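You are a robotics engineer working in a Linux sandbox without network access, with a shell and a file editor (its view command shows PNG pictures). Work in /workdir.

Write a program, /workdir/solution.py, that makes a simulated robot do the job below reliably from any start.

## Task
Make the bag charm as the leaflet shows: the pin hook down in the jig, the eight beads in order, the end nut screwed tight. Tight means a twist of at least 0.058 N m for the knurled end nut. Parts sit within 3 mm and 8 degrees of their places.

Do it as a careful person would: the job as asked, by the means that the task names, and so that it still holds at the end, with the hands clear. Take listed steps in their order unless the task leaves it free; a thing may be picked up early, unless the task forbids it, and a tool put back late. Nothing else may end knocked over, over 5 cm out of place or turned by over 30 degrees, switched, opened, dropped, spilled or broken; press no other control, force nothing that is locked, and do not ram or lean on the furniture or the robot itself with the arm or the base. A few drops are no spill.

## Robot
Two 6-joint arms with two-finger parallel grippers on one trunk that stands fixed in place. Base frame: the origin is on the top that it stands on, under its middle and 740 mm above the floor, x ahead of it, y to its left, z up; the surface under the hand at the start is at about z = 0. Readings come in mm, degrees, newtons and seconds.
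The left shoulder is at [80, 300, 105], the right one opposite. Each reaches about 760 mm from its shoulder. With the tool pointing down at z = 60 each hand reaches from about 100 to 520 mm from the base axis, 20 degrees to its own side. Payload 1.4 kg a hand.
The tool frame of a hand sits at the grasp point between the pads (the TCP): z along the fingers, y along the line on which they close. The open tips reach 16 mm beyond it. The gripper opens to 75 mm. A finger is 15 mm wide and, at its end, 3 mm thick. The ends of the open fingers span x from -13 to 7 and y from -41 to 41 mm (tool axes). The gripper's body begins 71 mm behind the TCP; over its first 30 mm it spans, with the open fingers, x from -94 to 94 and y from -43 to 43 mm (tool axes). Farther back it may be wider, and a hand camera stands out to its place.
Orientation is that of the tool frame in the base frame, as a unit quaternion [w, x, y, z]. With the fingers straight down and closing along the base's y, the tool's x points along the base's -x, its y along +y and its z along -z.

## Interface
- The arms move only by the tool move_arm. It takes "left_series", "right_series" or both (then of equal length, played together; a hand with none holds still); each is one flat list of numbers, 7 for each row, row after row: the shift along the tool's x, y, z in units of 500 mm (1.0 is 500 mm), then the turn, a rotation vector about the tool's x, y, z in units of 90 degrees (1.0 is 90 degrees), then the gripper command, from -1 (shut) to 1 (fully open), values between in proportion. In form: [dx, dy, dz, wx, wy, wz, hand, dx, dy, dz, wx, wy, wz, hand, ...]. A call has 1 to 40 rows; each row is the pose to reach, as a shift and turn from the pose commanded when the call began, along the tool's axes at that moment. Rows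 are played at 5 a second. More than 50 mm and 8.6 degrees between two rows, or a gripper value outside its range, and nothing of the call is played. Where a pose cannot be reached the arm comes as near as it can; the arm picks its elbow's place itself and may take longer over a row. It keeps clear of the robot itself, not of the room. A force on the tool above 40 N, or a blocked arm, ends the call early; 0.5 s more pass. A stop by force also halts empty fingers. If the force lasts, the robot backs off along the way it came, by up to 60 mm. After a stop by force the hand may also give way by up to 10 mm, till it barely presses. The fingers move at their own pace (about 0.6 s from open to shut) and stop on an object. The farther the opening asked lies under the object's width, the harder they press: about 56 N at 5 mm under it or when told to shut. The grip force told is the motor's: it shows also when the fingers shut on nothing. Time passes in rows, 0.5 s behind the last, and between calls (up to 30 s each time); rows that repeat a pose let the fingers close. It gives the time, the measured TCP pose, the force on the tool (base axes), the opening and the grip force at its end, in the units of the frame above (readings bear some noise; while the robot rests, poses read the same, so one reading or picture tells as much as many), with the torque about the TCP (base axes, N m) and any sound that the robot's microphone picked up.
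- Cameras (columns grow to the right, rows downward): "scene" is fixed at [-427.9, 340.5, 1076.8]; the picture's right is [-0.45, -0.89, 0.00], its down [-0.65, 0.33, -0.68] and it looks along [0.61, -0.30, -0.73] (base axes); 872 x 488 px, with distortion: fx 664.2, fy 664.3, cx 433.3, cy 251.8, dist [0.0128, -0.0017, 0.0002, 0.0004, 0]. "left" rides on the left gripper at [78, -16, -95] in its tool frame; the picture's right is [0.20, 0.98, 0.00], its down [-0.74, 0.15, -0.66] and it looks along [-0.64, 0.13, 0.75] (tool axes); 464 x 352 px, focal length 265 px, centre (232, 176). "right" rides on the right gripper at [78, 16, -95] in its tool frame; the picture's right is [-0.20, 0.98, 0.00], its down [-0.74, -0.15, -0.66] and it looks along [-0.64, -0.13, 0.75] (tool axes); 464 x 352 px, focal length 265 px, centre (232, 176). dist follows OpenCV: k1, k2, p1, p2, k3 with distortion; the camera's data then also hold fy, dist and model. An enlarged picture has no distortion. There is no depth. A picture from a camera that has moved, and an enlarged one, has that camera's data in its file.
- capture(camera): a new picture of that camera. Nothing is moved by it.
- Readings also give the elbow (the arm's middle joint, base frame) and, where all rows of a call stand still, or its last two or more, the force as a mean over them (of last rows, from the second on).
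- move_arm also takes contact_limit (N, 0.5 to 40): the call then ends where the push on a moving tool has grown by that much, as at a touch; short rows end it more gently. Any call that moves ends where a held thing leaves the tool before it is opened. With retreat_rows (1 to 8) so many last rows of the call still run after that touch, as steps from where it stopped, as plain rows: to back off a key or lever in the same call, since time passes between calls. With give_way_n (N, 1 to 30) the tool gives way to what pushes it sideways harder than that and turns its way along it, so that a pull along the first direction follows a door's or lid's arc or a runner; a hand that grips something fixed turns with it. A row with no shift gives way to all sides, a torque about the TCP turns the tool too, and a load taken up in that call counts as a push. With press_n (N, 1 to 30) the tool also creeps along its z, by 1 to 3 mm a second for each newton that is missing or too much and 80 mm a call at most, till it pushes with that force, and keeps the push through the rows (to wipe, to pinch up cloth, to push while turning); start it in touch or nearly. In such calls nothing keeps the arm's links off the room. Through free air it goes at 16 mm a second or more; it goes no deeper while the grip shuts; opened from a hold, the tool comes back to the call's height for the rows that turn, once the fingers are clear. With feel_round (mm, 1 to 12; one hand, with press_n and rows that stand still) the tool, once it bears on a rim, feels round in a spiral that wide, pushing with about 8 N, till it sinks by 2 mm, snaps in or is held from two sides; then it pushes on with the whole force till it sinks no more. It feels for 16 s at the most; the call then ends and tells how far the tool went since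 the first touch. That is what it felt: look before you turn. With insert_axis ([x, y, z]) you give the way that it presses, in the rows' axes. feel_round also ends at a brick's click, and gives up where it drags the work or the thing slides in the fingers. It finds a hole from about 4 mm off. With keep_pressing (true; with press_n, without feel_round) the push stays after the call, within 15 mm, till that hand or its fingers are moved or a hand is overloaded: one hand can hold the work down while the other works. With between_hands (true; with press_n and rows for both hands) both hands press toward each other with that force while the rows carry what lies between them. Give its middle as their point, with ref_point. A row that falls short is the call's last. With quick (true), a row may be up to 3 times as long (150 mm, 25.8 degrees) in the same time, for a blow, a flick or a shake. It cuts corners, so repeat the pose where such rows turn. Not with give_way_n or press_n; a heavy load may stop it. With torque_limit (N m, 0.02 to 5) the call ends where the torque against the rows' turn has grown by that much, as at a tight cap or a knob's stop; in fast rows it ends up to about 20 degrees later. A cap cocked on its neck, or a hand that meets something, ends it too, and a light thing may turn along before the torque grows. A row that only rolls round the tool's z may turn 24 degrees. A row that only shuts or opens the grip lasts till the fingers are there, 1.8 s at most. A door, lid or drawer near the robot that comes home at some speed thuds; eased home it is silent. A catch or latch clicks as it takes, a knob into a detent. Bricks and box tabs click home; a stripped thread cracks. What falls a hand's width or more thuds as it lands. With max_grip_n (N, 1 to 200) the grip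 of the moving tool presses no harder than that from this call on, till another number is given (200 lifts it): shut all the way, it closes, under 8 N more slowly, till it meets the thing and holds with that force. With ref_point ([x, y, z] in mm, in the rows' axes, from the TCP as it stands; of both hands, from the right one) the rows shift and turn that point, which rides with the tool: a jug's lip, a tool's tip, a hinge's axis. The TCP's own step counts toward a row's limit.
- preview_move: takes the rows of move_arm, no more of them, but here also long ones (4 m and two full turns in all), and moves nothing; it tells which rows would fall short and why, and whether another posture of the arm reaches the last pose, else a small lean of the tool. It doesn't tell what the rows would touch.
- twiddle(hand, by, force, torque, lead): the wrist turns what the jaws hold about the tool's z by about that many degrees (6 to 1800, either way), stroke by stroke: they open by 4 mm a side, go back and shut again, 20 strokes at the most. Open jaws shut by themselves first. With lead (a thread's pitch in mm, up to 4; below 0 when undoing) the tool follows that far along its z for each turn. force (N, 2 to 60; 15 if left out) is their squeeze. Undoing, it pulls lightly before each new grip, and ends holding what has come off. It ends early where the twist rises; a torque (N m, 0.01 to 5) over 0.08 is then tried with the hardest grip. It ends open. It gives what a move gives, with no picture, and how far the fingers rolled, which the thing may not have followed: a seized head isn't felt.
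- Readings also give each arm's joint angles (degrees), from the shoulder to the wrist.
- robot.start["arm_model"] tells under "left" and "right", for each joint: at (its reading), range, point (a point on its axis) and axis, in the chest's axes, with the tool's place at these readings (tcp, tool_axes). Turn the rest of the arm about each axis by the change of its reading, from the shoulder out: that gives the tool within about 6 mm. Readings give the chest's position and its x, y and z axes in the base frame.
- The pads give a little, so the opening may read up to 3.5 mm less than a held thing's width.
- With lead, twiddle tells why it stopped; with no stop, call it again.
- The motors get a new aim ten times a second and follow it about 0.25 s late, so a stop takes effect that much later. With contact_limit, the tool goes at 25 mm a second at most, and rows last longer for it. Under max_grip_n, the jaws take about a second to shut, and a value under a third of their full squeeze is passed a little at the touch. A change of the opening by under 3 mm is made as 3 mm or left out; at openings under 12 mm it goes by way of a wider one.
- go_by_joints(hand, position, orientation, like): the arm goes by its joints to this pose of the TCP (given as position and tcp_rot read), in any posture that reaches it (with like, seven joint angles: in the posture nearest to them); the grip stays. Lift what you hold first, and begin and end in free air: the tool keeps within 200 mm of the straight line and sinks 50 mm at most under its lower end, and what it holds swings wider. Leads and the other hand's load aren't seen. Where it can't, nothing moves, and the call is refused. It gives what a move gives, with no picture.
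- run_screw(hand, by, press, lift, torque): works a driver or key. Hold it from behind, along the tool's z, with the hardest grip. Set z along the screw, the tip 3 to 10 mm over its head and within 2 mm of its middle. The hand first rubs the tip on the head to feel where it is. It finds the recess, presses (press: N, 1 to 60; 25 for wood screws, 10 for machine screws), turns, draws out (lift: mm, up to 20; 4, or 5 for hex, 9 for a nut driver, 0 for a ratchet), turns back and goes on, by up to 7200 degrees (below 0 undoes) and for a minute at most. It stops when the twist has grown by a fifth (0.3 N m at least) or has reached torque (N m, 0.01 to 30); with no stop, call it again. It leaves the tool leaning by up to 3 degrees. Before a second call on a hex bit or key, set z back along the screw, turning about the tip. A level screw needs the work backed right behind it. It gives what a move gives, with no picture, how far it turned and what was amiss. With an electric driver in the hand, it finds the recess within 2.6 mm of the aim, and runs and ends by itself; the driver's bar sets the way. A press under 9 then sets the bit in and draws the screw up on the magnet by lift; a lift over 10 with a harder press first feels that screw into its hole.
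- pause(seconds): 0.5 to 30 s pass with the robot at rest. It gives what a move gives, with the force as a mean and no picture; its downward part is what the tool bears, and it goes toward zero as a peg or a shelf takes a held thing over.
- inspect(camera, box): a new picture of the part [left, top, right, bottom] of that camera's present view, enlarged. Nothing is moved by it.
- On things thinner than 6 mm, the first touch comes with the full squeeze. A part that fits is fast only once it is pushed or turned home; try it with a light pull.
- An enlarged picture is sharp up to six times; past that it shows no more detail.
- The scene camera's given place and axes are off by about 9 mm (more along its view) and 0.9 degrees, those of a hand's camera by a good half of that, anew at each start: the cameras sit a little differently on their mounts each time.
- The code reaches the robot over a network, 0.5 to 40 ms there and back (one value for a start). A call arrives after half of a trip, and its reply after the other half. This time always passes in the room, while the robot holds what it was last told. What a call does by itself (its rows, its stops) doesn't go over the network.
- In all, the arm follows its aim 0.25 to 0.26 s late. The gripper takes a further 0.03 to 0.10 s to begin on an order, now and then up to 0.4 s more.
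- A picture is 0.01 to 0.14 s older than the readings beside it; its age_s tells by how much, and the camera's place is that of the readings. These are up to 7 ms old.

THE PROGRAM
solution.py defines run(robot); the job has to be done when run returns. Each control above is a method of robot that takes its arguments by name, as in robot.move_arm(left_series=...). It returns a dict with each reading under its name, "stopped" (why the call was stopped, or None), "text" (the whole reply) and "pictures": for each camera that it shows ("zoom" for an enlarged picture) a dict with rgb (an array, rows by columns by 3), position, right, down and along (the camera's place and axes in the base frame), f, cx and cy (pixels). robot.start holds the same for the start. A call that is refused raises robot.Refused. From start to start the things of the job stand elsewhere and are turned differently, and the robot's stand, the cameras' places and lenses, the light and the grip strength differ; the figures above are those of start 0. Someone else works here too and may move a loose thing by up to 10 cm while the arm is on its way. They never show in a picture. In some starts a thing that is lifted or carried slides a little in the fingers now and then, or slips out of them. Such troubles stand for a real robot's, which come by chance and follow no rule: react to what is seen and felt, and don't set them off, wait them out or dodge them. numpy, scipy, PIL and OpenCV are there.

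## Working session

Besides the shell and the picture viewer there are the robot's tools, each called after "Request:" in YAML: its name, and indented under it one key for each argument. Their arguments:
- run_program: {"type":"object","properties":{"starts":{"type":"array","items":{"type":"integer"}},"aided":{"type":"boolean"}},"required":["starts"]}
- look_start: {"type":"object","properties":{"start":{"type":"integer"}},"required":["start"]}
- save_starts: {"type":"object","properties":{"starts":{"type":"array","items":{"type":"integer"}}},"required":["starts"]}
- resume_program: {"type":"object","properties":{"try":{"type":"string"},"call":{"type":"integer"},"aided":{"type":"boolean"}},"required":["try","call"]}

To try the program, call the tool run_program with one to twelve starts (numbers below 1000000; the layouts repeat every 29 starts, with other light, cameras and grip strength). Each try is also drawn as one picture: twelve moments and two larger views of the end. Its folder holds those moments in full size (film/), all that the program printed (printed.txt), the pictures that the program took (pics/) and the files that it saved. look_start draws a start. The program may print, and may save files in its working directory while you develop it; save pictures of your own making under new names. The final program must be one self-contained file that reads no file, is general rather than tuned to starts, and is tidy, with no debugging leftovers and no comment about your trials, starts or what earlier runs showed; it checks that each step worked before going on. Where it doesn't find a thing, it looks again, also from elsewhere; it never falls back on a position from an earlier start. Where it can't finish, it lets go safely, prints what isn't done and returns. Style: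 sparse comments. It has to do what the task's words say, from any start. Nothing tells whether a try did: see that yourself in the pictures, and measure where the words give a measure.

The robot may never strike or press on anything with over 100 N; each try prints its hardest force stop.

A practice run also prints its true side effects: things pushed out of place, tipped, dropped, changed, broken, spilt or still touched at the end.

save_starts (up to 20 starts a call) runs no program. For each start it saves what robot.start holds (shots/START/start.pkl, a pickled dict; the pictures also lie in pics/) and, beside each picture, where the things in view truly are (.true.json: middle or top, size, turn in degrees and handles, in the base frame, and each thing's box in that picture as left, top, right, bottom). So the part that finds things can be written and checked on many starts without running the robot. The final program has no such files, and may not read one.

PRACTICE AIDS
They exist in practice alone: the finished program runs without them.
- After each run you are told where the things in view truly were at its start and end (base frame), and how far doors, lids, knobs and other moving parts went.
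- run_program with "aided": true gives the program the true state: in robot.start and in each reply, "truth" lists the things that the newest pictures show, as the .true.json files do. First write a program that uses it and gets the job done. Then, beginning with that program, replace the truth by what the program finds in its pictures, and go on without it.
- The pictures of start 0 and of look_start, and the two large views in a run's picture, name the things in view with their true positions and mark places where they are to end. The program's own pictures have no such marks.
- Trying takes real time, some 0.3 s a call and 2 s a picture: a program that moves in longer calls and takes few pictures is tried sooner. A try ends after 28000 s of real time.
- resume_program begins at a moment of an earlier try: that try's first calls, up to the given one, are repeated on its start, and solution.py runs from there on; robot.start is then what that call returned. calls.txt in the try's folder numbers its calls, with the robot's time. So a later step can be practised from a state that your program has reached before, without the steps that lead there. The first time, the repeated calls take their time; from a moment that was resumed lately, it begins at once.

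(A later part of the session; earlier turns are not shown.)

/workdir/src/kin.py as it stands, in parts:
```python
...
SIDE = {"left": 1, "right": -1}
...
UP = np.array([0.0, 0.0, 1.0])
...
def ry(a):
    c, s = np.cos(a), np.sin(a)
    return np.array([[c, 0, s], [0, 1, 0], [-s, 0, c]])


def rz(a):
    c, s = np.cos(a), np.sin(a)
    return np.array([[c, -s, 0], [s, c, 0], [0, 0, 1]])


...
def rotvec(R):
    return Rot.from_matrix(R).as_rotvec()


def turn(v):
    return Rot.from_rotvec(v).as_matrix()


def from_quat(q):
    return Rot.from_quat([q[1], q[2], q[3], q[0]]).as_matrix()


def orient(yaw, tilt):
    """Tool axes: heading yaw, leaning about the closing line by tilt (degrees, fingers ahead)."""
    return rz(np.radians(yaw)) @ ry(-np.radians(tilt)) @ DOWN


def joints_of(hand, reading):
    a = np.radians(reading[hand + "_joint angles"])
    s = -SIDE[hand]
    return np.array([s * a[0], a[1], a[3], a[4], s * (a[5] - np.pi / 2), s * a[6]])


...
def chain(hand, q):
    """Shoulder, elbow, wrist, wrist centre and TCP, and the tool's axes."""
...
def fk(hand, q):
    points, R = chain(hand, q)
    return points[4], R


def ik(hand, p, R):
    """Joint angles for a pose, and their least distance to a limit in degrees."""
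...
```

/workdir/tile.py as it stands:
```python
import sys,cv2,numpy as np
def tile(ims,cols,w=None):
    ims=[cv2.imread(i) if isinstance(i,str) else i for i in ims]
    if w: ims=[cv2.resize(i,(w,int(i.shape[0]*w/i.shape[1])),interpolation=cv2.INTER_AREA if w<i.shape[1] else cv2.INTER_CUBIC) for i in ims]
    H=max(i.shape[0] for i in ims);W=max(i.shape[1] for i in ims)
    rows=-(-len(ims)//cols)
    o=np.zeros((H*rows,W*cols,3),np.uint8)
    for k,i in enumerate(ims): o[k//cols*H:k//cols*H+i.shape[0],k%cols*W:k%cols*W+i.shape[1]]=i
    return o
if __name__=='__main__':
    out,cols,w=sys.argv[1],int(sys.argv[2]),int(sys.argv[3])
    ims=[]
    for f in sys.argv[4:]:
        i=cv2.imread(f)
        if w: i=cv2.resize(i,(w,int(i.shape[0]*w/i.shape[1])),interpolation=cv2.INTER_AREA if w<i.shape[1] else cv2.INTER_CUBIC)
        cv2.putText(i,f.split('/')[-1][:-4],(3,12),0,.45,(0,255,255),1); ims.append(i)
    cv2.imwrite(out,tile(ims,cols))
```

View /workdir/tmp/a.png

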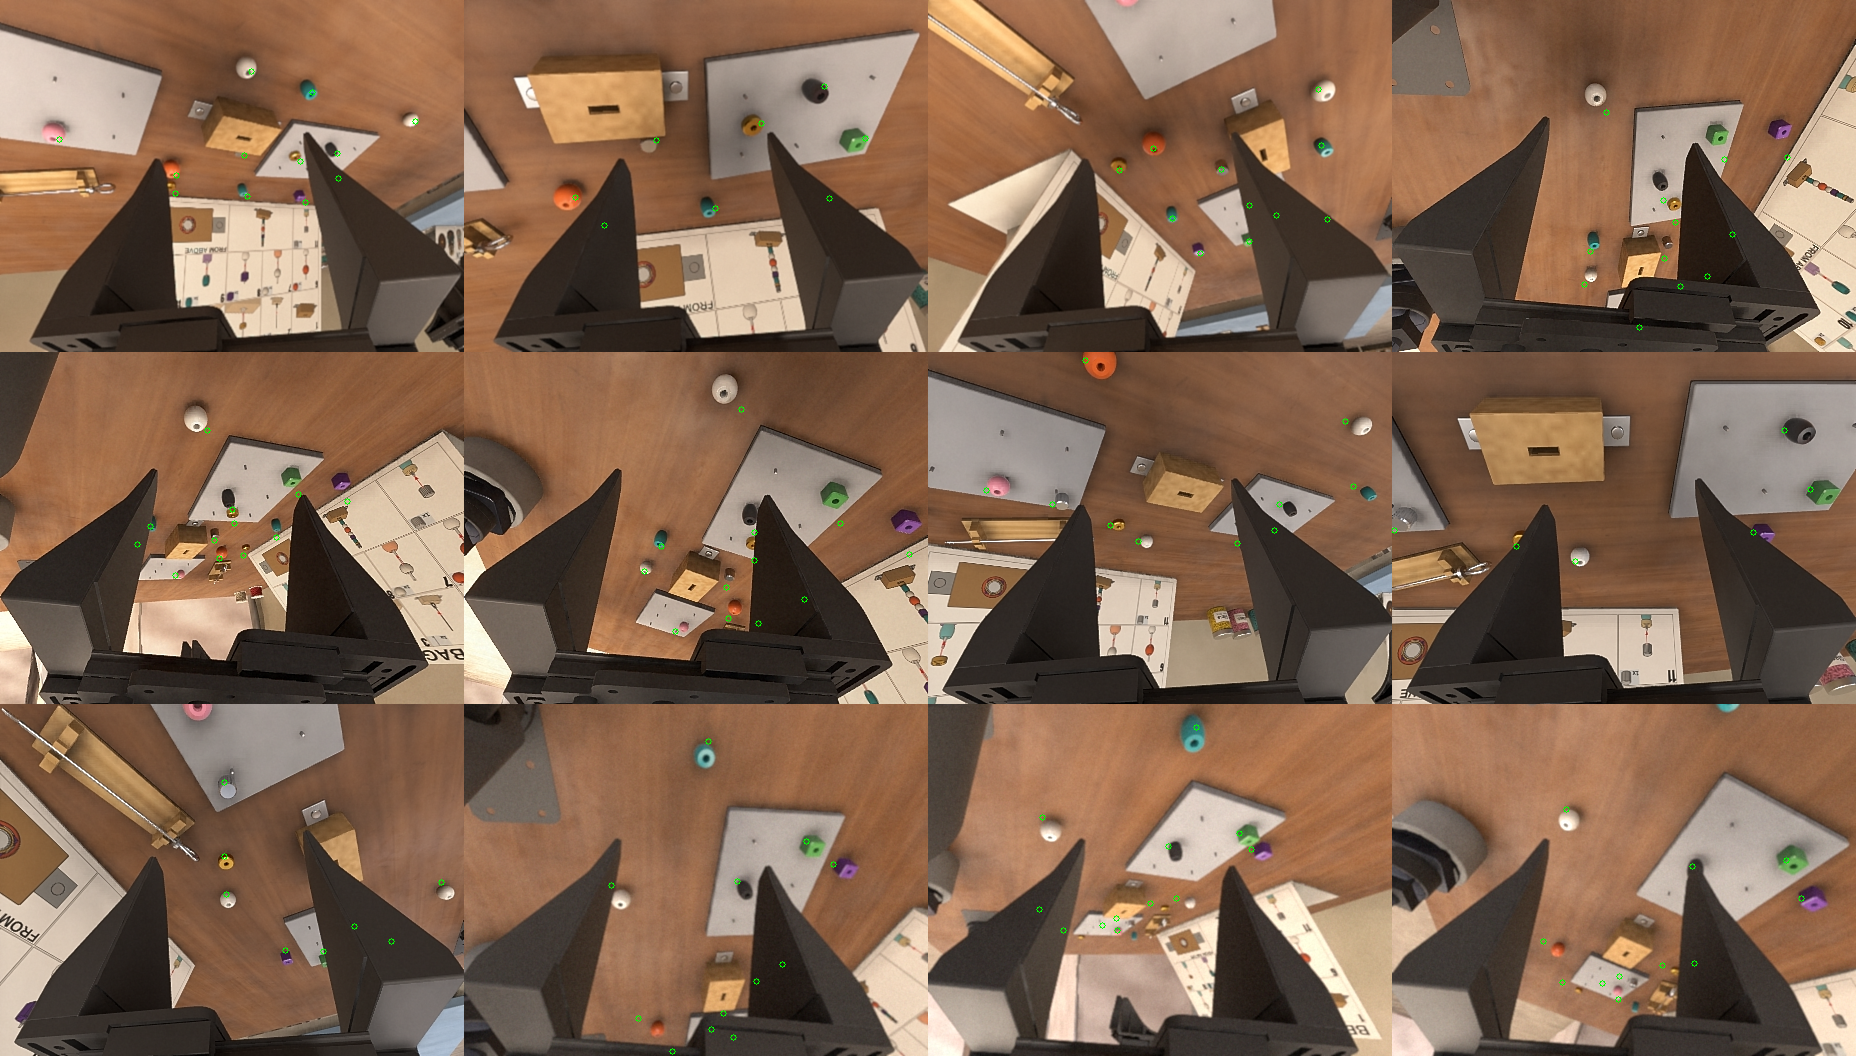

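```bash
cd /workdir; cat > tmp/calib.py <<'E'
import sys,pickle,glob,cv2;sys.path.insert(0,'src');sys.path.insert(0,'.')
from kin import *
from scipy.optimize import least_squares
np.set_printoptions(precision=2,suppress=True,linewidth=200)
def masks(im):
    hsv=cv2.cvtColor(cv2.GaussianBlur(im,(0,0),.6),cv2.COLOR_BGR2HSV).astype(float);H,S,V=hsv[...,0]*2,hsv[...,1]/255,hsv[...,2]
    return {'teal':(H>140)&(H<200)&(S>.25)&(V>30),'purple':(H>255)&(H<310)&(S>.35)&(V>30),'green':(H>70)&(H<130)&(S>.3)&(V>40),'pink':((H>335)|(H<2))&(S>.27)&(V>90)&(S<.6),'large':(H<24)&(S>.72)&(V>100),'white':(S<.33)&(V>130)&(H<50)}
def data(run):
  L=pickle.load(open(f'{run}/log.pkl','rb'))['log']
  fs=[f for f in sorted(glob.glob(f'{run}/pics/*.png')) if '000_' not in f]
  out={'left':[],'right':[]}
  for e,f in zip(L,fs):
    h=e['h'];p=e['c']['pictures'][h];im=cv2.imread(f);M=masks(im)
    Rc=np.array([p['right'],p['down'],p['along']]);X=[];U=[]
    for t in e['c']['truth']:
        k=t['name'].split()[0]
        if k not in M: continue
        x=Rc@(t['centre']-p['position'])
        if x[2]<50: continue
        u=x[:2]/x[2]*p['f']+[p['cx'],p['cy']]; r=t['size'][0]/2*p['f']/x[2]
        cs,_=cv2.findContours(M[k].astype(np.uint8),cv2.RETR_EXTERNAL,cv2.CHAIN_APPROX_NONE)
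        best=None
        for c in cs:
            c=cv2.convexHull(c);m=cv2.moments(c)
            if m['m00']<.65*np.pi*(r-.5)**2 or m['m00']>2*np.pi*r*r: continue
            v=np.array([m['m10'],m['m01']])/m['m00']
            if v.min()<r+2 or v[0]>462-r: continue
            d=np.linalg.norm(v-u)
            if d<35 and (best is None or d<best[0]): best=(d,v)
        if best: X.append(t['centre']);U.append(best[1]+.5)
    if X:
        q=joints_of(h,e['r2']); pt,Rt=np.array(e['r2'][h+'_position']),from_quat(e['r2'][h+'_tcp_rot'])
        out[h].append(dict(q=q,X=np.array(X),U=np.array(U),cp=Rt.T@(p['position']-pt),cR=Rt.T@Rc.T,qc=ik(h,*e['cmd'])[0]))
  return out
def gravity(h,q):
    P,R=chain(h,q); R1=rz(q[0]); n=R1@[0,1,0]
    R5=R1@ry(q[1]+q[2]+q[3]-np.pi)
    axes=[UP,n,n,n,-R5[:,0],R[:,2]]; org=[P[0],P[0],P[1],P[2],P[3],P[3]]
    ms=[(1.4,(P[0]+P[1])/2,1),(1.0,(P[1]+P[2])/2,2),(.45,(P[2]+P[3])/2,3),(.4,P[3]+R[:,2]*20,4),(.6,P[3]+R@[8,0,90],5)]
    return np.array([sum(m*9.81e-3*np.cross(c-org[j],-UP)@axes[j] for m,c,k in ms if k>=j) for j in range(6)])
if __name__=='__main__':
 for run in sys.argv[1:]:
  D=data(run)
  for h in SIDE:
    d=D[h]; cp=np.mean([e['cp'] for e in d],0); cR=d[0]['cR']
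    for e in d: e['g']=gravity(h,e['q'])
    for i,e in enumerate(d): e['dir']=np.sign(e['q']-d[i-1]['q'])
    def res(x,mode):
        r=[]
        for e in d:
            dq=x[:6].copy()
            if 'g' in mode: dq+=x[12:18]*e['g']
            if 's' in mode: dq+=x[18:24]*np.tanh(e['g']/.05)
            if 'd' in mode: dq+=x[24:30]*e['dir']
            if 'q' in mode: dq+=x[30:36]*(e['q']-[0,.4,1.3,1,0,0])
            p,R=fk(h,e['q']+np.radians(dq)); c=p+R@(cp+x[6:9]);Rc=R@cR@turn(np.radians(x[9:12]))
            y=(e['X']-c)@Rc; r.append((y[:,:2]/y[:,2:]*265.3+[232,176]-e['U']).ravel())
        return np.concatenate(r+[x[6:9]/5,x[9:12]/.4,x[:6]/5,x[12:]/3])
    print(run,h,len(d),sum(len(e['X']) for e in d),cp)
    for mode in ('','g','gs','gd','gq','gsdq'):
        s=least_squares(res,np.zeros(36),args=(mode,),loss='soft_l1',f_scale=.7)
        r=s.fun[:-36]; print('%5s'%mode,'med %.2f p90 %.2f'%(np.median(abs(r)),np.percentile(abs(r),90)),s.x[:6],s.x[6:12],*[s.x[12+6*i:18+6*i] for i,m in enumerate('gsdq') if m in mode])
E
python3 tmp/calib.py runs/005_start6 runs/005_start7
```

```text
runs/005_start6 left 24 84 [ 81.82 -17.06 -91.27]
      med 0.67 p90 2.05 [-1.27  0.25  0.77 -1.78 -2.12  2.53] [ -6.09  -1.34 -13.39  -0.6    0.52   0.75]
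    g med 0.66 p90 2.16 [-1.28  0.03  0.96 -1.7  -2.12  2.54] [ -6.29  -1.26 -12.45  -0.53   0.52   0.72] [-0.    0.01 -0.06  0.44  0.2  -0.22]
   gs med 0.61 p90 1.78 [-1.32 -0.26  2.63 -1.74 -2.16  2.55] [ -5.83  -1.18 -11.99  -0.63   0.5    0.67] [-0.   -0.01 -0.58  1.11  0.24  0.  ] [-0.    0.51  0.81  0.05 -0.01 -0.01]
   gd med 0.61 p90 2.03 [-1.27  0.27  0.12 -1.37 -2.12  2.62] [ -5.03  -1.1  -11.77  -0.59   0.48   0.62] [-0.    0.01  0.03  0.26  0.46  0.16] [-0.14 -0.03 -0.02 -0.02 -0.01 -0.03]
   gq med 0.64 p90 1.83 [-1.6   5.66 -3.34 -2.91 -2.15  2.63] [ -6.3   -0.84 -17.06  -0.37   0.52   0.61] [-0.   -0.63  0.94 -0.    2.35  0.29] [-0.34  5.6   0.34  1.25  1.74  0.02]
 gsdq med 0.51 p90 1.69 [-1.7  -1.36  0.7  -2.54 -2.25  2.64] [ -4.79  -0.14 -15.31  -0.55   0.41   0.4 ] [ 0.    0.17 -0.07  0.76  1.75  0.04] [ 0.    0.64  0.25  0.05 -0.02  0.73] [-0.12  0.04 -0.01  0.   -0.02  0.09] [-0.35 -0.94  0.49  1.26  1.02 -0.06]
runs/005_start6 right 24 102 [ 77.8   16.08 -95.  ]
      med 0.87 p90 2.22 [ 0.7  -0.24  1.45 -2.56  0.21 -0.21] [ 5.05  4.7  -5.61 -0.51 -0.46 -0.6 ]
    g med 0.65 p90 2.23 [ 0.57 -1.73  4.57 -3.17  0.07 -0.22] [ 3.1   4.73 -6.07 -0.2  -0.46 -0.61] [-0.    0.12 -0.46  1.18  0.07 -0.01]
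   gs med 0.67 p90 2.21 [ 0.57 -1.29  3.63 -3.16  0.08 -0.22] [ 3.11  4.72 -6.01 -0.2  -0.46 -0.6 ] [-0.    0.12 -0.47  1.17 -0.01  0.01] [-0.   -0.45  1.01  0.01  0.01 -0.01]
   gd med 0.64 p90 2.13 [ 0.57 -1.71  4.64 -3.18  0.06 -0.23] [ 3.02  4.77 -5.95 -0.19 -0.47 -0.62] [ 0.    0.11 -0.47  1.19  0.21 -0.17] [-0.04  0.05  0.01 -0.    0.01 -0.02]
   gq med 0.58 p90 1.91 [ 0.46  0.06  4.02 -2.95  0.19 -0.13] [ 3.13  4.78 -5.93 -0.11 -0.43 -0.55] [ 0.   -0.14 -0.3   0.92  2.18  0.16] [ 0.24  1.41 -0.5  -0.76  1.43  0.12]
 gsdq med 0.59 p90 1.97 [ 0.33 -0.25  3.2  -3.    0.27 -0.14] [ 2.57  4.61 -5.56 -0.04 -0.35 -0.45] [ 0.   -0.11 -0.29  0.88  1.71  0.01] [-0.   -0.09  0.93  0.08  0.11  0.04] [-0.1   0.08  0.02  0.03 -0.02 -0.11] [ 0.46  1.19 -0.54 -0.73  1.62  0.21]
runs/005_start7 left 24 68 [ 78.03 -16.25 -94.65]
      med 1.15 p90 2.93 [ 0.82  0.82 -0.68  2.02  0.58  5.18] [0.24 1.59 1.51 0.63 0.21 0.17]
    g med 0.90 p90 2.73 [ 0.73  0.88 -8.8   3.19  0.52  5.1 ] [0.42 2.84 6.04 0.72 0.03 0.01] [ 0.   -0.02  1.42 -0.45  1.06 -2.05]
   gs med 0.77 p90 2.58 [ 0.56  0.69 -4.8   3.39  0.48  5.07] [1.05 3.16 8.49 0.58 0.06 0.03] [ 0.   -0.07  0.76  0.48 -1.69 -0.06] [ 0.    0.53 -1.16  0.04  0.39 -1.54]
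   gd med 0.93 p90 2.66 [ 0.69  1.27 -9.17  3.69  0.52  5.08] [ 1.72  2.81  7.52  0.64  0.   -0.02] [-0.   -0.04  1.35 -0.56  1.34 -1.22] [-0.1   0.    0.03 -0.07  0.05  0.02]
   gq med 0.82 p90 2.17 [ -0.45   5.2  -10.46   2.82   0.57   5.18] [2.75 2.63 3.72 0.76 0.08 0.05] [-0.   -0.54  1.8  -1.    6.42 -1.66] [-1.32  3.54 -0.2  -0.22  2.74 -0.32]
 gsdq med 0.61 p90 2.50 [-0.62  1.46 -4.98  2.65  0.49  5.21] [2.85 3.05 4.33 0.63 0.08 0.05] [-0.   -0.14  0.89 -0.05  1.53 -0.06] [-0.    0.54 -1.18  0.03  0.3  -1.38] [-0.07  0.07  0.05 -0.02 -0.09  0.18] [-1.33 -0.03 -0.09  0.17  1.34 -0.48]
runs/005_start7 right 24 86 [ 77.76  16.06 -95.03]
      med 0.74 p90 2.27 [0.55 0.27 0.33 0.17 1.83 0.19] [-3.8   1.08 -2.71  0.32 -0.48 -0.43]
    g med 0.72 p90 2.17 [ 0.57  0.68 -0.58  0.99  1.97  0.29] [-2.96  1.47  0.79  0.09 -0.34 -0.34] [-0.   -0.03 -0.01  0.71  0.82  0.33]
   gs med 0.71 p90 2.03 [ 0.56  0.52 -0.49  0.97  1.96  0.3 ] [-3.16  1.57  0.57  0.09 -0.35 -0.36] [-0.   -0.03  0.01  0.48  1.19  0.  ] [ 0.    0.18 -0.17  0.07 -0.06  0.2 ]
   gd med 0.65 p90 1.70 [ 0.5   0.56 -0.95  0.8   1.88  0.19] [-3.11  1.31 -0.06  0.15 -0.35 -0.34] [ 0.   -0.02  0.1   0.53  0.95 -0.68] [-0.16 -0.06 -0.05 -0.04 -0.03 -0.09]
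   gq med 0.65 p90 1.73 [ 0.9   1.47 -1.53  1.6   1.78  0.03] [-1.4   2.03  2.15 -0.04 -0.38 -0.41] [-0.   -0.11  0.09  0.34  0.89 -1.2 ] [-0.76  0.06 -0.4  -0.72 -0.59 -0.3 ]
 gsdq med 0.57 p90 1.53 [ 0.79  1.29 -0.71  1.56  1.8  -0.05] [-1.85  1.69  1.81  0.1  -0.32 -0.34] [ 0.   -0.16 -0.    0.26  0.36 -0.04] [-0.    0.44 -0.25  0.05  0.1  -0.94] [-0.12 -0.02  0.    0.01  0.01 -0.03] [-0.59  0.48 -0.37 -0.84 -0.47 -0.27]
```

```bash
cd /workdir
python3 tile.py tmp/a.png 4 480 shots/{12,13,14,15,16,17,18,19,20,21,22,23,24,25,26,27}/pics/000_scene.png
```

```text
(no output)
```

View /workdir/tmp/a.png

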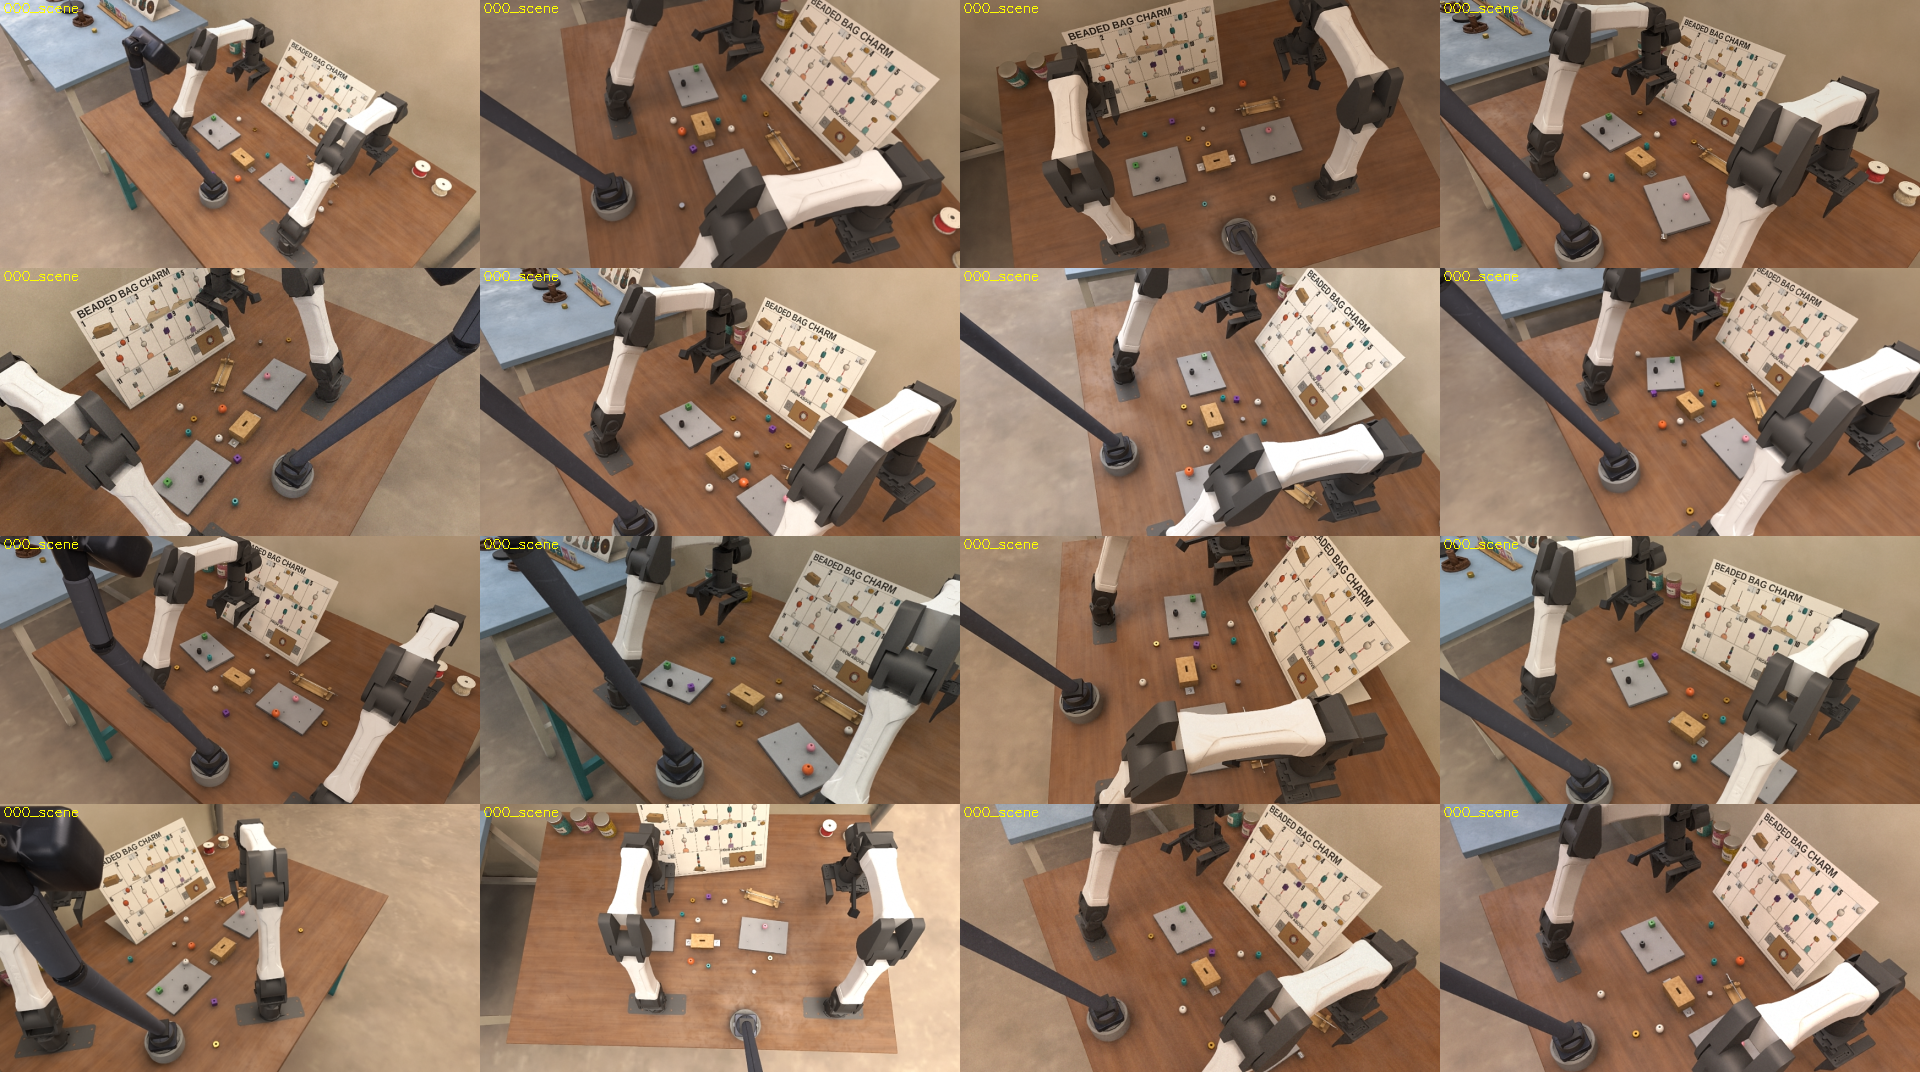

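```bash
cd /workdir; cat > src/devlib.py <<'E'
import time, pickle, cv2
def Rquat(R):
    q=Rot.from_matrix(R).as_quat(); return [float(q[3]),float(q[0]),float(q[1]),float(q[2])]
class Dev:
    def __init__(s,robot):
        s.r=robot; s.last=robot.start; s.cmd={}; s.g={'left':1,'right':1}; s.log=[]
        for h in SIDE: s.cmd[h]=(np.array(s.last[h+'_position']),from_quat(s.last[h+'_tcp_rot']))
    def jump(s,h,p,R):
        s.last=s.r.go_by_joints(hand=h,position=list(map(float,p)),orientation=Rquat(R)); s.cmd[h]=(np.array(p,float),R)
    def move(s,h,p,R,g=None,lin=False,**kw):
        if g is not None: s.g[h]=g
        p=np.array(p,float)
        p0,R0=s.cmd[h]
        qa,qb=ik(h,p0,R0)[0],ik(h,p,R)[0]
        n=min(40,int(np.degrees(abs(qb-qa)).sum()/9)+2)
        rows=[]
        for i in range(1,n+1):
            pi,Ri=fk(h,qa+(qb-qa)*i/n)
            if lin: pi,Ri=p0+(p-p0)*i/n,R0@turn(rotvec(R0.T@R)*i/n)
            rows+=list(R0.T@(pi-p0)/500)+list(rotvec(R0.T@Ri)/(np.pi/2))+[s.g[h]]
        s.last=s.r.move_arm(**{h+'_series':rows},**kw); s.cmd[h]=(p,R)
        if s.last['stopped']: print('stopped',s.last['stopped'])
        return s.last
    def grip(s,h,mm,**kw):
        s.g[h]=mm/37.5-1
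        s.last=s.r.move_arm(**{h+'_series':[0,0,0,0,0,0,s.g[h]]*2},**kw); return s.last
    def pic(s,h,tag,uv=None,z=1):
        if uv is None: r=s.r.capture(camera=h); p=r['pictures'][h]
        else:
            W,H=(872,488) if h=='scene' else (464,352)
            w,hh=W/z/2,H/z/2; u=np.clip(uv[0],w,W-w); v=np.clip(uv[1],hh,H-hh)
            r=s.r.inspect(camera=h,box=[u-w,v-hh,u+w,v+hh]); p=r['pictures']['zoom']
        s.log.append(dict(h=h,tag=tag,pic=p,state={k:v for k,v in s.last.items() if k not in('pictures','text')},truth=r.get('truth'),box=None if uv is None else [u-w,v-hh,u+w,v+hh]))
        return p
    def save(s): pickle.dump(s.log,open('log.pkl','wb'))
def proj(p,X):
    x=np.array([p['right'],p['down'],p['along']])@(np.array(X)-p['position']); return x[:2]/x[2]*p['f']+[p['cx'],p['cy']]
E
cat > src/exp2.py <<'E'
def run(robot):
    d=Dev(robot)
    for h,s in SIDE.items(): d.jump(h,[300,s*320,200.],orient(0,15))
    d.move('right',[330,-40,170],orient(0,20))
    d.move('left',[330,230,140],orient(-90,65))
    d.pic('left','side'); d.pic('left','side',(232,150),2); d.pic('left','side',(232,250),1.5)
    d.grip('right',20); d.pic('left','side20',(232,150),2)
    for o in (75,50,30,15,0):
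        d.grip('right',o); d.pic('right','f%d'%o,(232,176),2); d.pic('right','f%d'%o,(232,156),6)
    d.grip('right',75)
    d.move('left',[300,320,200.],orient(0,15))
    T=robot.start['truth']
    for t in T:
        if max(t['size'])>30 and 'pin' not in t['name']: continue
        X=np.array(t['centre']); h='right' if X[1]<60 else 'left'; s=SIDE[h]
        yaw=np.degrees(np.arctan2(X[1]-300*s,X[0]-60))
        R=orient(yaw,10)
        if d.cmd['left' if h=='right' else 'right'][0][1]*-s<300: d.move('left' if h=='right' else 'right',[300,-s*320,200.],orient(0,15))
        p=X+[0,0,70]-R@[-35,0,0]*0
        d.move(h,d.cmd[h][0]*[1,1,0]+[0,0,130],d.cmd[h][1]) if d.cmd[h][0][2]<130 else None
        d.move(h,p+[0,0,50],R); d.move(h,p,R)
        c=d.pic(h,t['name']); d.pic(h,t['name'],proj(c,X),4 if 'pin' not in t['name'] else 1.3)
    d.save()
E
cat src/kin.py src/devlib.py src/exp2.py > solution.py
```

```text
(no output)
```

Request:
run_program:
  starts: [26]
  aided: true

```text
start 26: the program ran to its end; ended at 103 s after 85 calls; force stops 0; side effects: none; picture: runs/006_start26/film.png
truly, at the start (base frame, mm): charm pin middle [455.0, -217.0, 22.0], turned 21.0 degrees; gold disc bead middle [205.0, 202.0, 5.0], turned 47.0 degrees; teal barrel bead middle [218.0, 10.0, 10.0], turned -47.0 degrees; white round bead middle [406.0, 14.0, 9.0], turned -140.0 degrees; white round bead middle [177.0, -61.0, 9.0], turned -65.0 degrees; purple cube bead middle [335.0, 59.0, 9.0], turned -32.0 degrees; teal barrel bead middle [448.0, -15.0, 10.0], turned 121.0 degrees; gold disc bead middle [194.0, -178.0, 5.0], turned 177.0 degrees; knurled end nut middle [371.0, -304.0, 7.0], turned -1.0 degrees; green cube bead middle [335.0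, 245.0, 19.0], turned -90.0 degrees; pin rest middle [457.0, -220.0, 13.0], turned -69.0 degrees; bead board middle [314.0, -209.0, 8.0], turned -87.0 degrees; bead board middle [305.0, 190.0, 8.0], turned -90.0 degrees; black barrel bead middle [275.0, 190.0, 20.0], turned -90.0 degrees; leaflet middle [620.0, 87.0, 133.0], turned -88.0 degrees; sealed bead jar middle [730.0, 390.0, 40.0], turned -81.0 degrees
truly, at the end (base frame, mm): charm pin middle [455.0, -217.0, 22.0], turned 21.0 degrees; gold disc bead middle [205.0, 202.0, 5.0], turned 47.0 degrees; teal barrel bead middle [218.0, 10.0, 10.0], turned -47.0 degrees; white round bead middle [406.0, 14.0, 9.0], turned -140.0 degrees; large orange bead middle [339.0, -127.0, 22.0], turned -39.0 degrees; white round bead middle [177.0, -61.0, 9.0], turned -65.0 degrees; purple cube bead middle [335.0, 59.0, 9.0], turned -32.0 degrees; teal barrel bead middle [448.0, -15.0, 10.0], turned 121.0 degrees; gold disc bead middle [194.0, -178.0, 5.0], turned 177.0 degrees; knurled end nut middle [371.0, -304.0, 7.0], turned -1.0 degrees; black barrel bead middle [275.0, 190.0, 20.0], turned -90.0 degrees; bead board middle [305.0, 190.0, 8.0], turned -90.0 degrees; green cube bead middle [335.0, 245.0, 19.0], turned -90.0 degrees; pink round bead middle [344.0, -207.0, 19.0], turned -87.0 degrees; bead board middle [314.0, -209.0, 8.0], turned -87.0 degrees; pin rest middle [457.0, -220.0, 13.0], turned -69.0 degrees
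```

```bash
cd /workdir; cat > tmp/k.py <<'E'
import sys,pickle,glob,cv2;sys.path.insert(0,'.')
from tile import tile
L=pickle.load(open('runs/006_start26/log.pkl','rb'))
print([(e['tag'],e['pic']['rgb'].shape,e['pic']['f'],e['state']['right_opening']) for e in L[:14]])
ims=[e['pic']['rgb'][...,::-1].copy() for e in L]
cv2.imwrite('tmp/a.png',tile([ims[i] for i in (0,1,2,3,4,6,8,9,10,11,12,13)],4,464))
cv2.imwrite('tmp/b.png',tile(ims[15::2],5,380))
E
python3 tmp/k.py
```

```text
[('side', (352, 464, 3), 265.3, 75.0), ('side', (352, 464, 3), 530.5, 75.0), ('side', (352, 464, 3), 397.8, 75.0), ('side20', (352, 464, 3), 530.5, 19.6), ('f75', (352, 464, 3), 530.5, 75.0), ('f75', (352, 464, 3), 1590.1, 75.0), ('f50', (352, 464, 3), 530.5, 50.0), ('f50', (352, 464, 3), 1590.1, 50.0), ('f30', (352, 464, 3), 530.5, 30.0), ('f30', (352, 464, 3), 1590.1, 30.0), ('f15', (352, 464, 3), 530.5, 15.0), ('f15', (352, 464, 3), 1590.1, 15.0), ('f0', (352, 464, 3), 530.5, 0.0), ('f0', (352, 464, 3), 1590.1, 0.0)]
```

View /workdir/tmp/a.png

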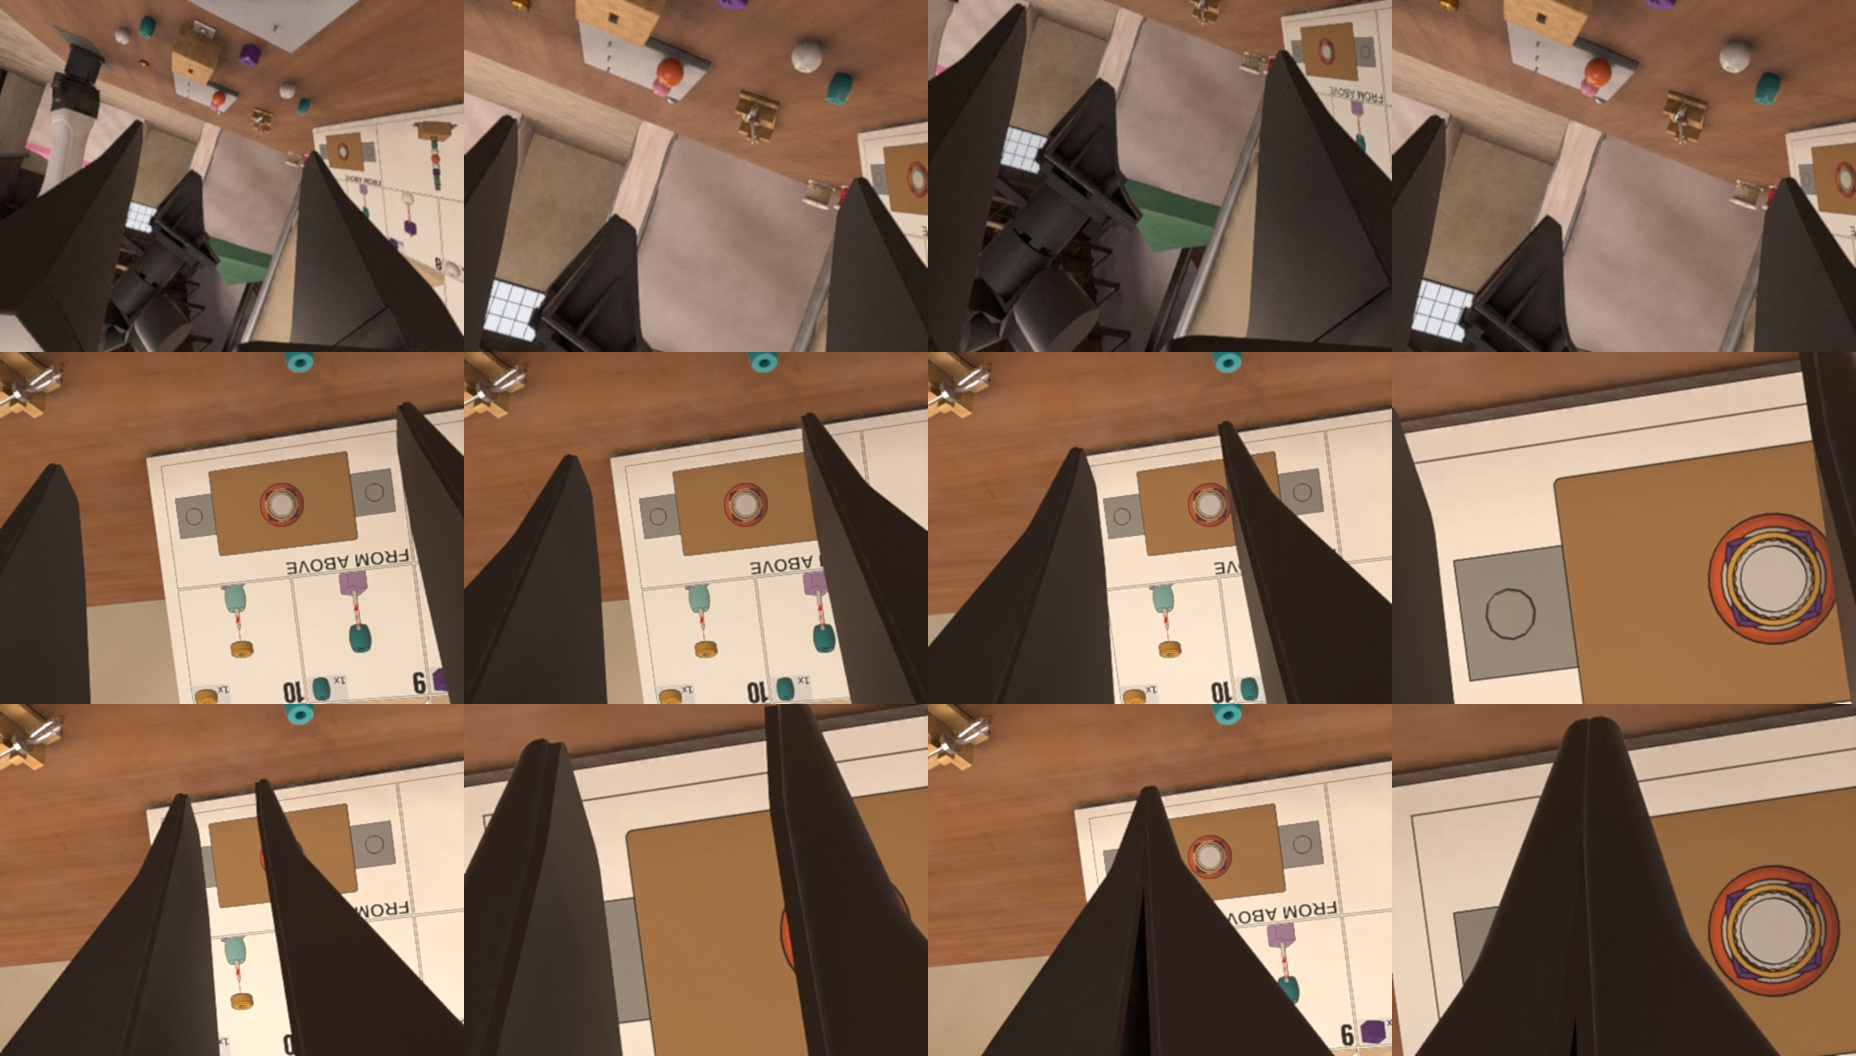

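View /workdir/tmp/b.png

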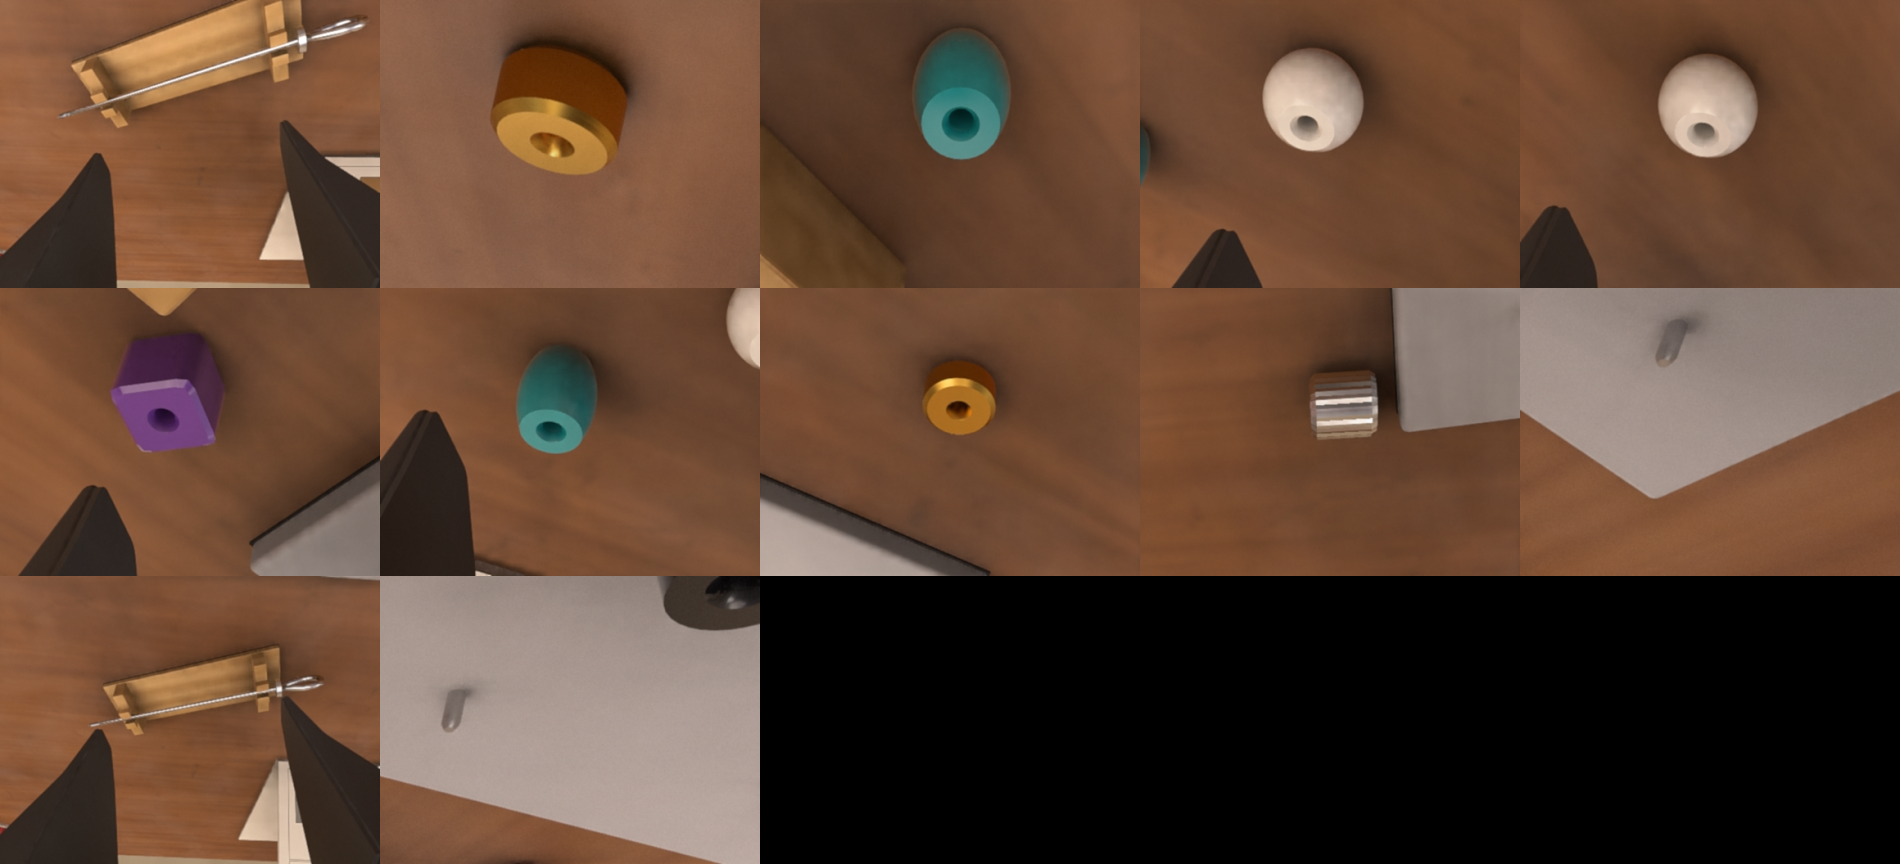

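```bash
cd /workdir
cat > tmp/k.py <<'E'
import sys,pickle,glob,cv2,json;sys.path.insert(0,'.');sys.path.insert(0,'src')
from tile import tile
from kin import *
np.set_printoptions(precision=2,suppress=True,linewidth=200)
print([ [t['foot_top_z'] for t in json.load(open(f'shots/{s}/pics/000_scene.true.json'))['things'] if t['name']=='charm pin'][0] for s in range(29)])
L=pickle.load(open('runs/006_start26/log.pkl','rb'))
def camtool(e):
    p=e['pic'];h=e['h'];Rt=from_quat(e['state'][h+'_tcp_rot'])
    return Rt.T@(p['position']-e['state'][h+'_position']),Rt.T@np.array([p['right'],p['down'],p['along']]).T
print(*camtool(L[4]))
ims=[]
for i in (4,6):
    e=L[i];p=e['pic'];c,R=camtool(e);o=e['state']['right_opening']
    gx,gz=np.meshgrid(np.arange(-50,20,.1),np.arange(-35,25,.1))
    X=np.stack([gx,gx*0-o/2,gz],-1);y=(X-c)@R;uv=(y[...,:2]/y[...,2:]*p['f']+[p['cx'],p['cy']]-.5).astype(np.float32)
    im=cv2.remap(p['rgb'][...,::-1],uv[...,0],uv[...,1],cv2.INTER_LINEAR); im=(255*(im/255.)**.5).astype(np.uint8)
    for k in range(0,700,100): cv2.line(im,(k,0),(k,600),(0,255,0) if k==500 else (0,120,0))
    for k in range(50,600,100): cv2.line(im,(0,k),(700,k),(0,255,0) if k==350 else (0,120,0))
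    ims.append(im)
im=L[2]['pic']['rgb'][...,::-1][40:300,30:260]; im=cv2.resize((255*(im/255.)**.5).astype(np.uint8),None,fx=2.3,fy=2.3,interpolation=cv2.INTER_CUBIC)
cv2.imwrite('tmp/a.png',tile(ims+[im],3))
E
python3 tmp/k.py
```

```text
[[11.0, 32.0], [11.0, 32.0], [11.0, 32.0], [11.0, 32.0], [11.0, 32.0], [11.0, 32.0], [11.0, 32.0], [11.0, 32.0], [11.0, 32.0], [11.0, 32.0], [11.0, 32.0], [11.0, 32.0], [11.0, 32.0], [11.0, 32.0], [11.0, 32.0], [11.0, 32.0], [11.0, 32.0], [11.0, 32.0], [11.0, 32.0], [11.0, 32.0], [11.0, 32.0], [11.0, 32.0], [11.0, 32.0], [11.0, 32.0], [11.0, 32.0], [11.0, 32.0], [11.0, 32.0], [11.0, 32.0], [11.0, 32.0]]
[ 77.91  16.14 -95.19] [[-0.2  -0.74 -0.64]
 [ 0.98 -0.15 -0.13]
 [ 0.   -0.66  0.75]]
```

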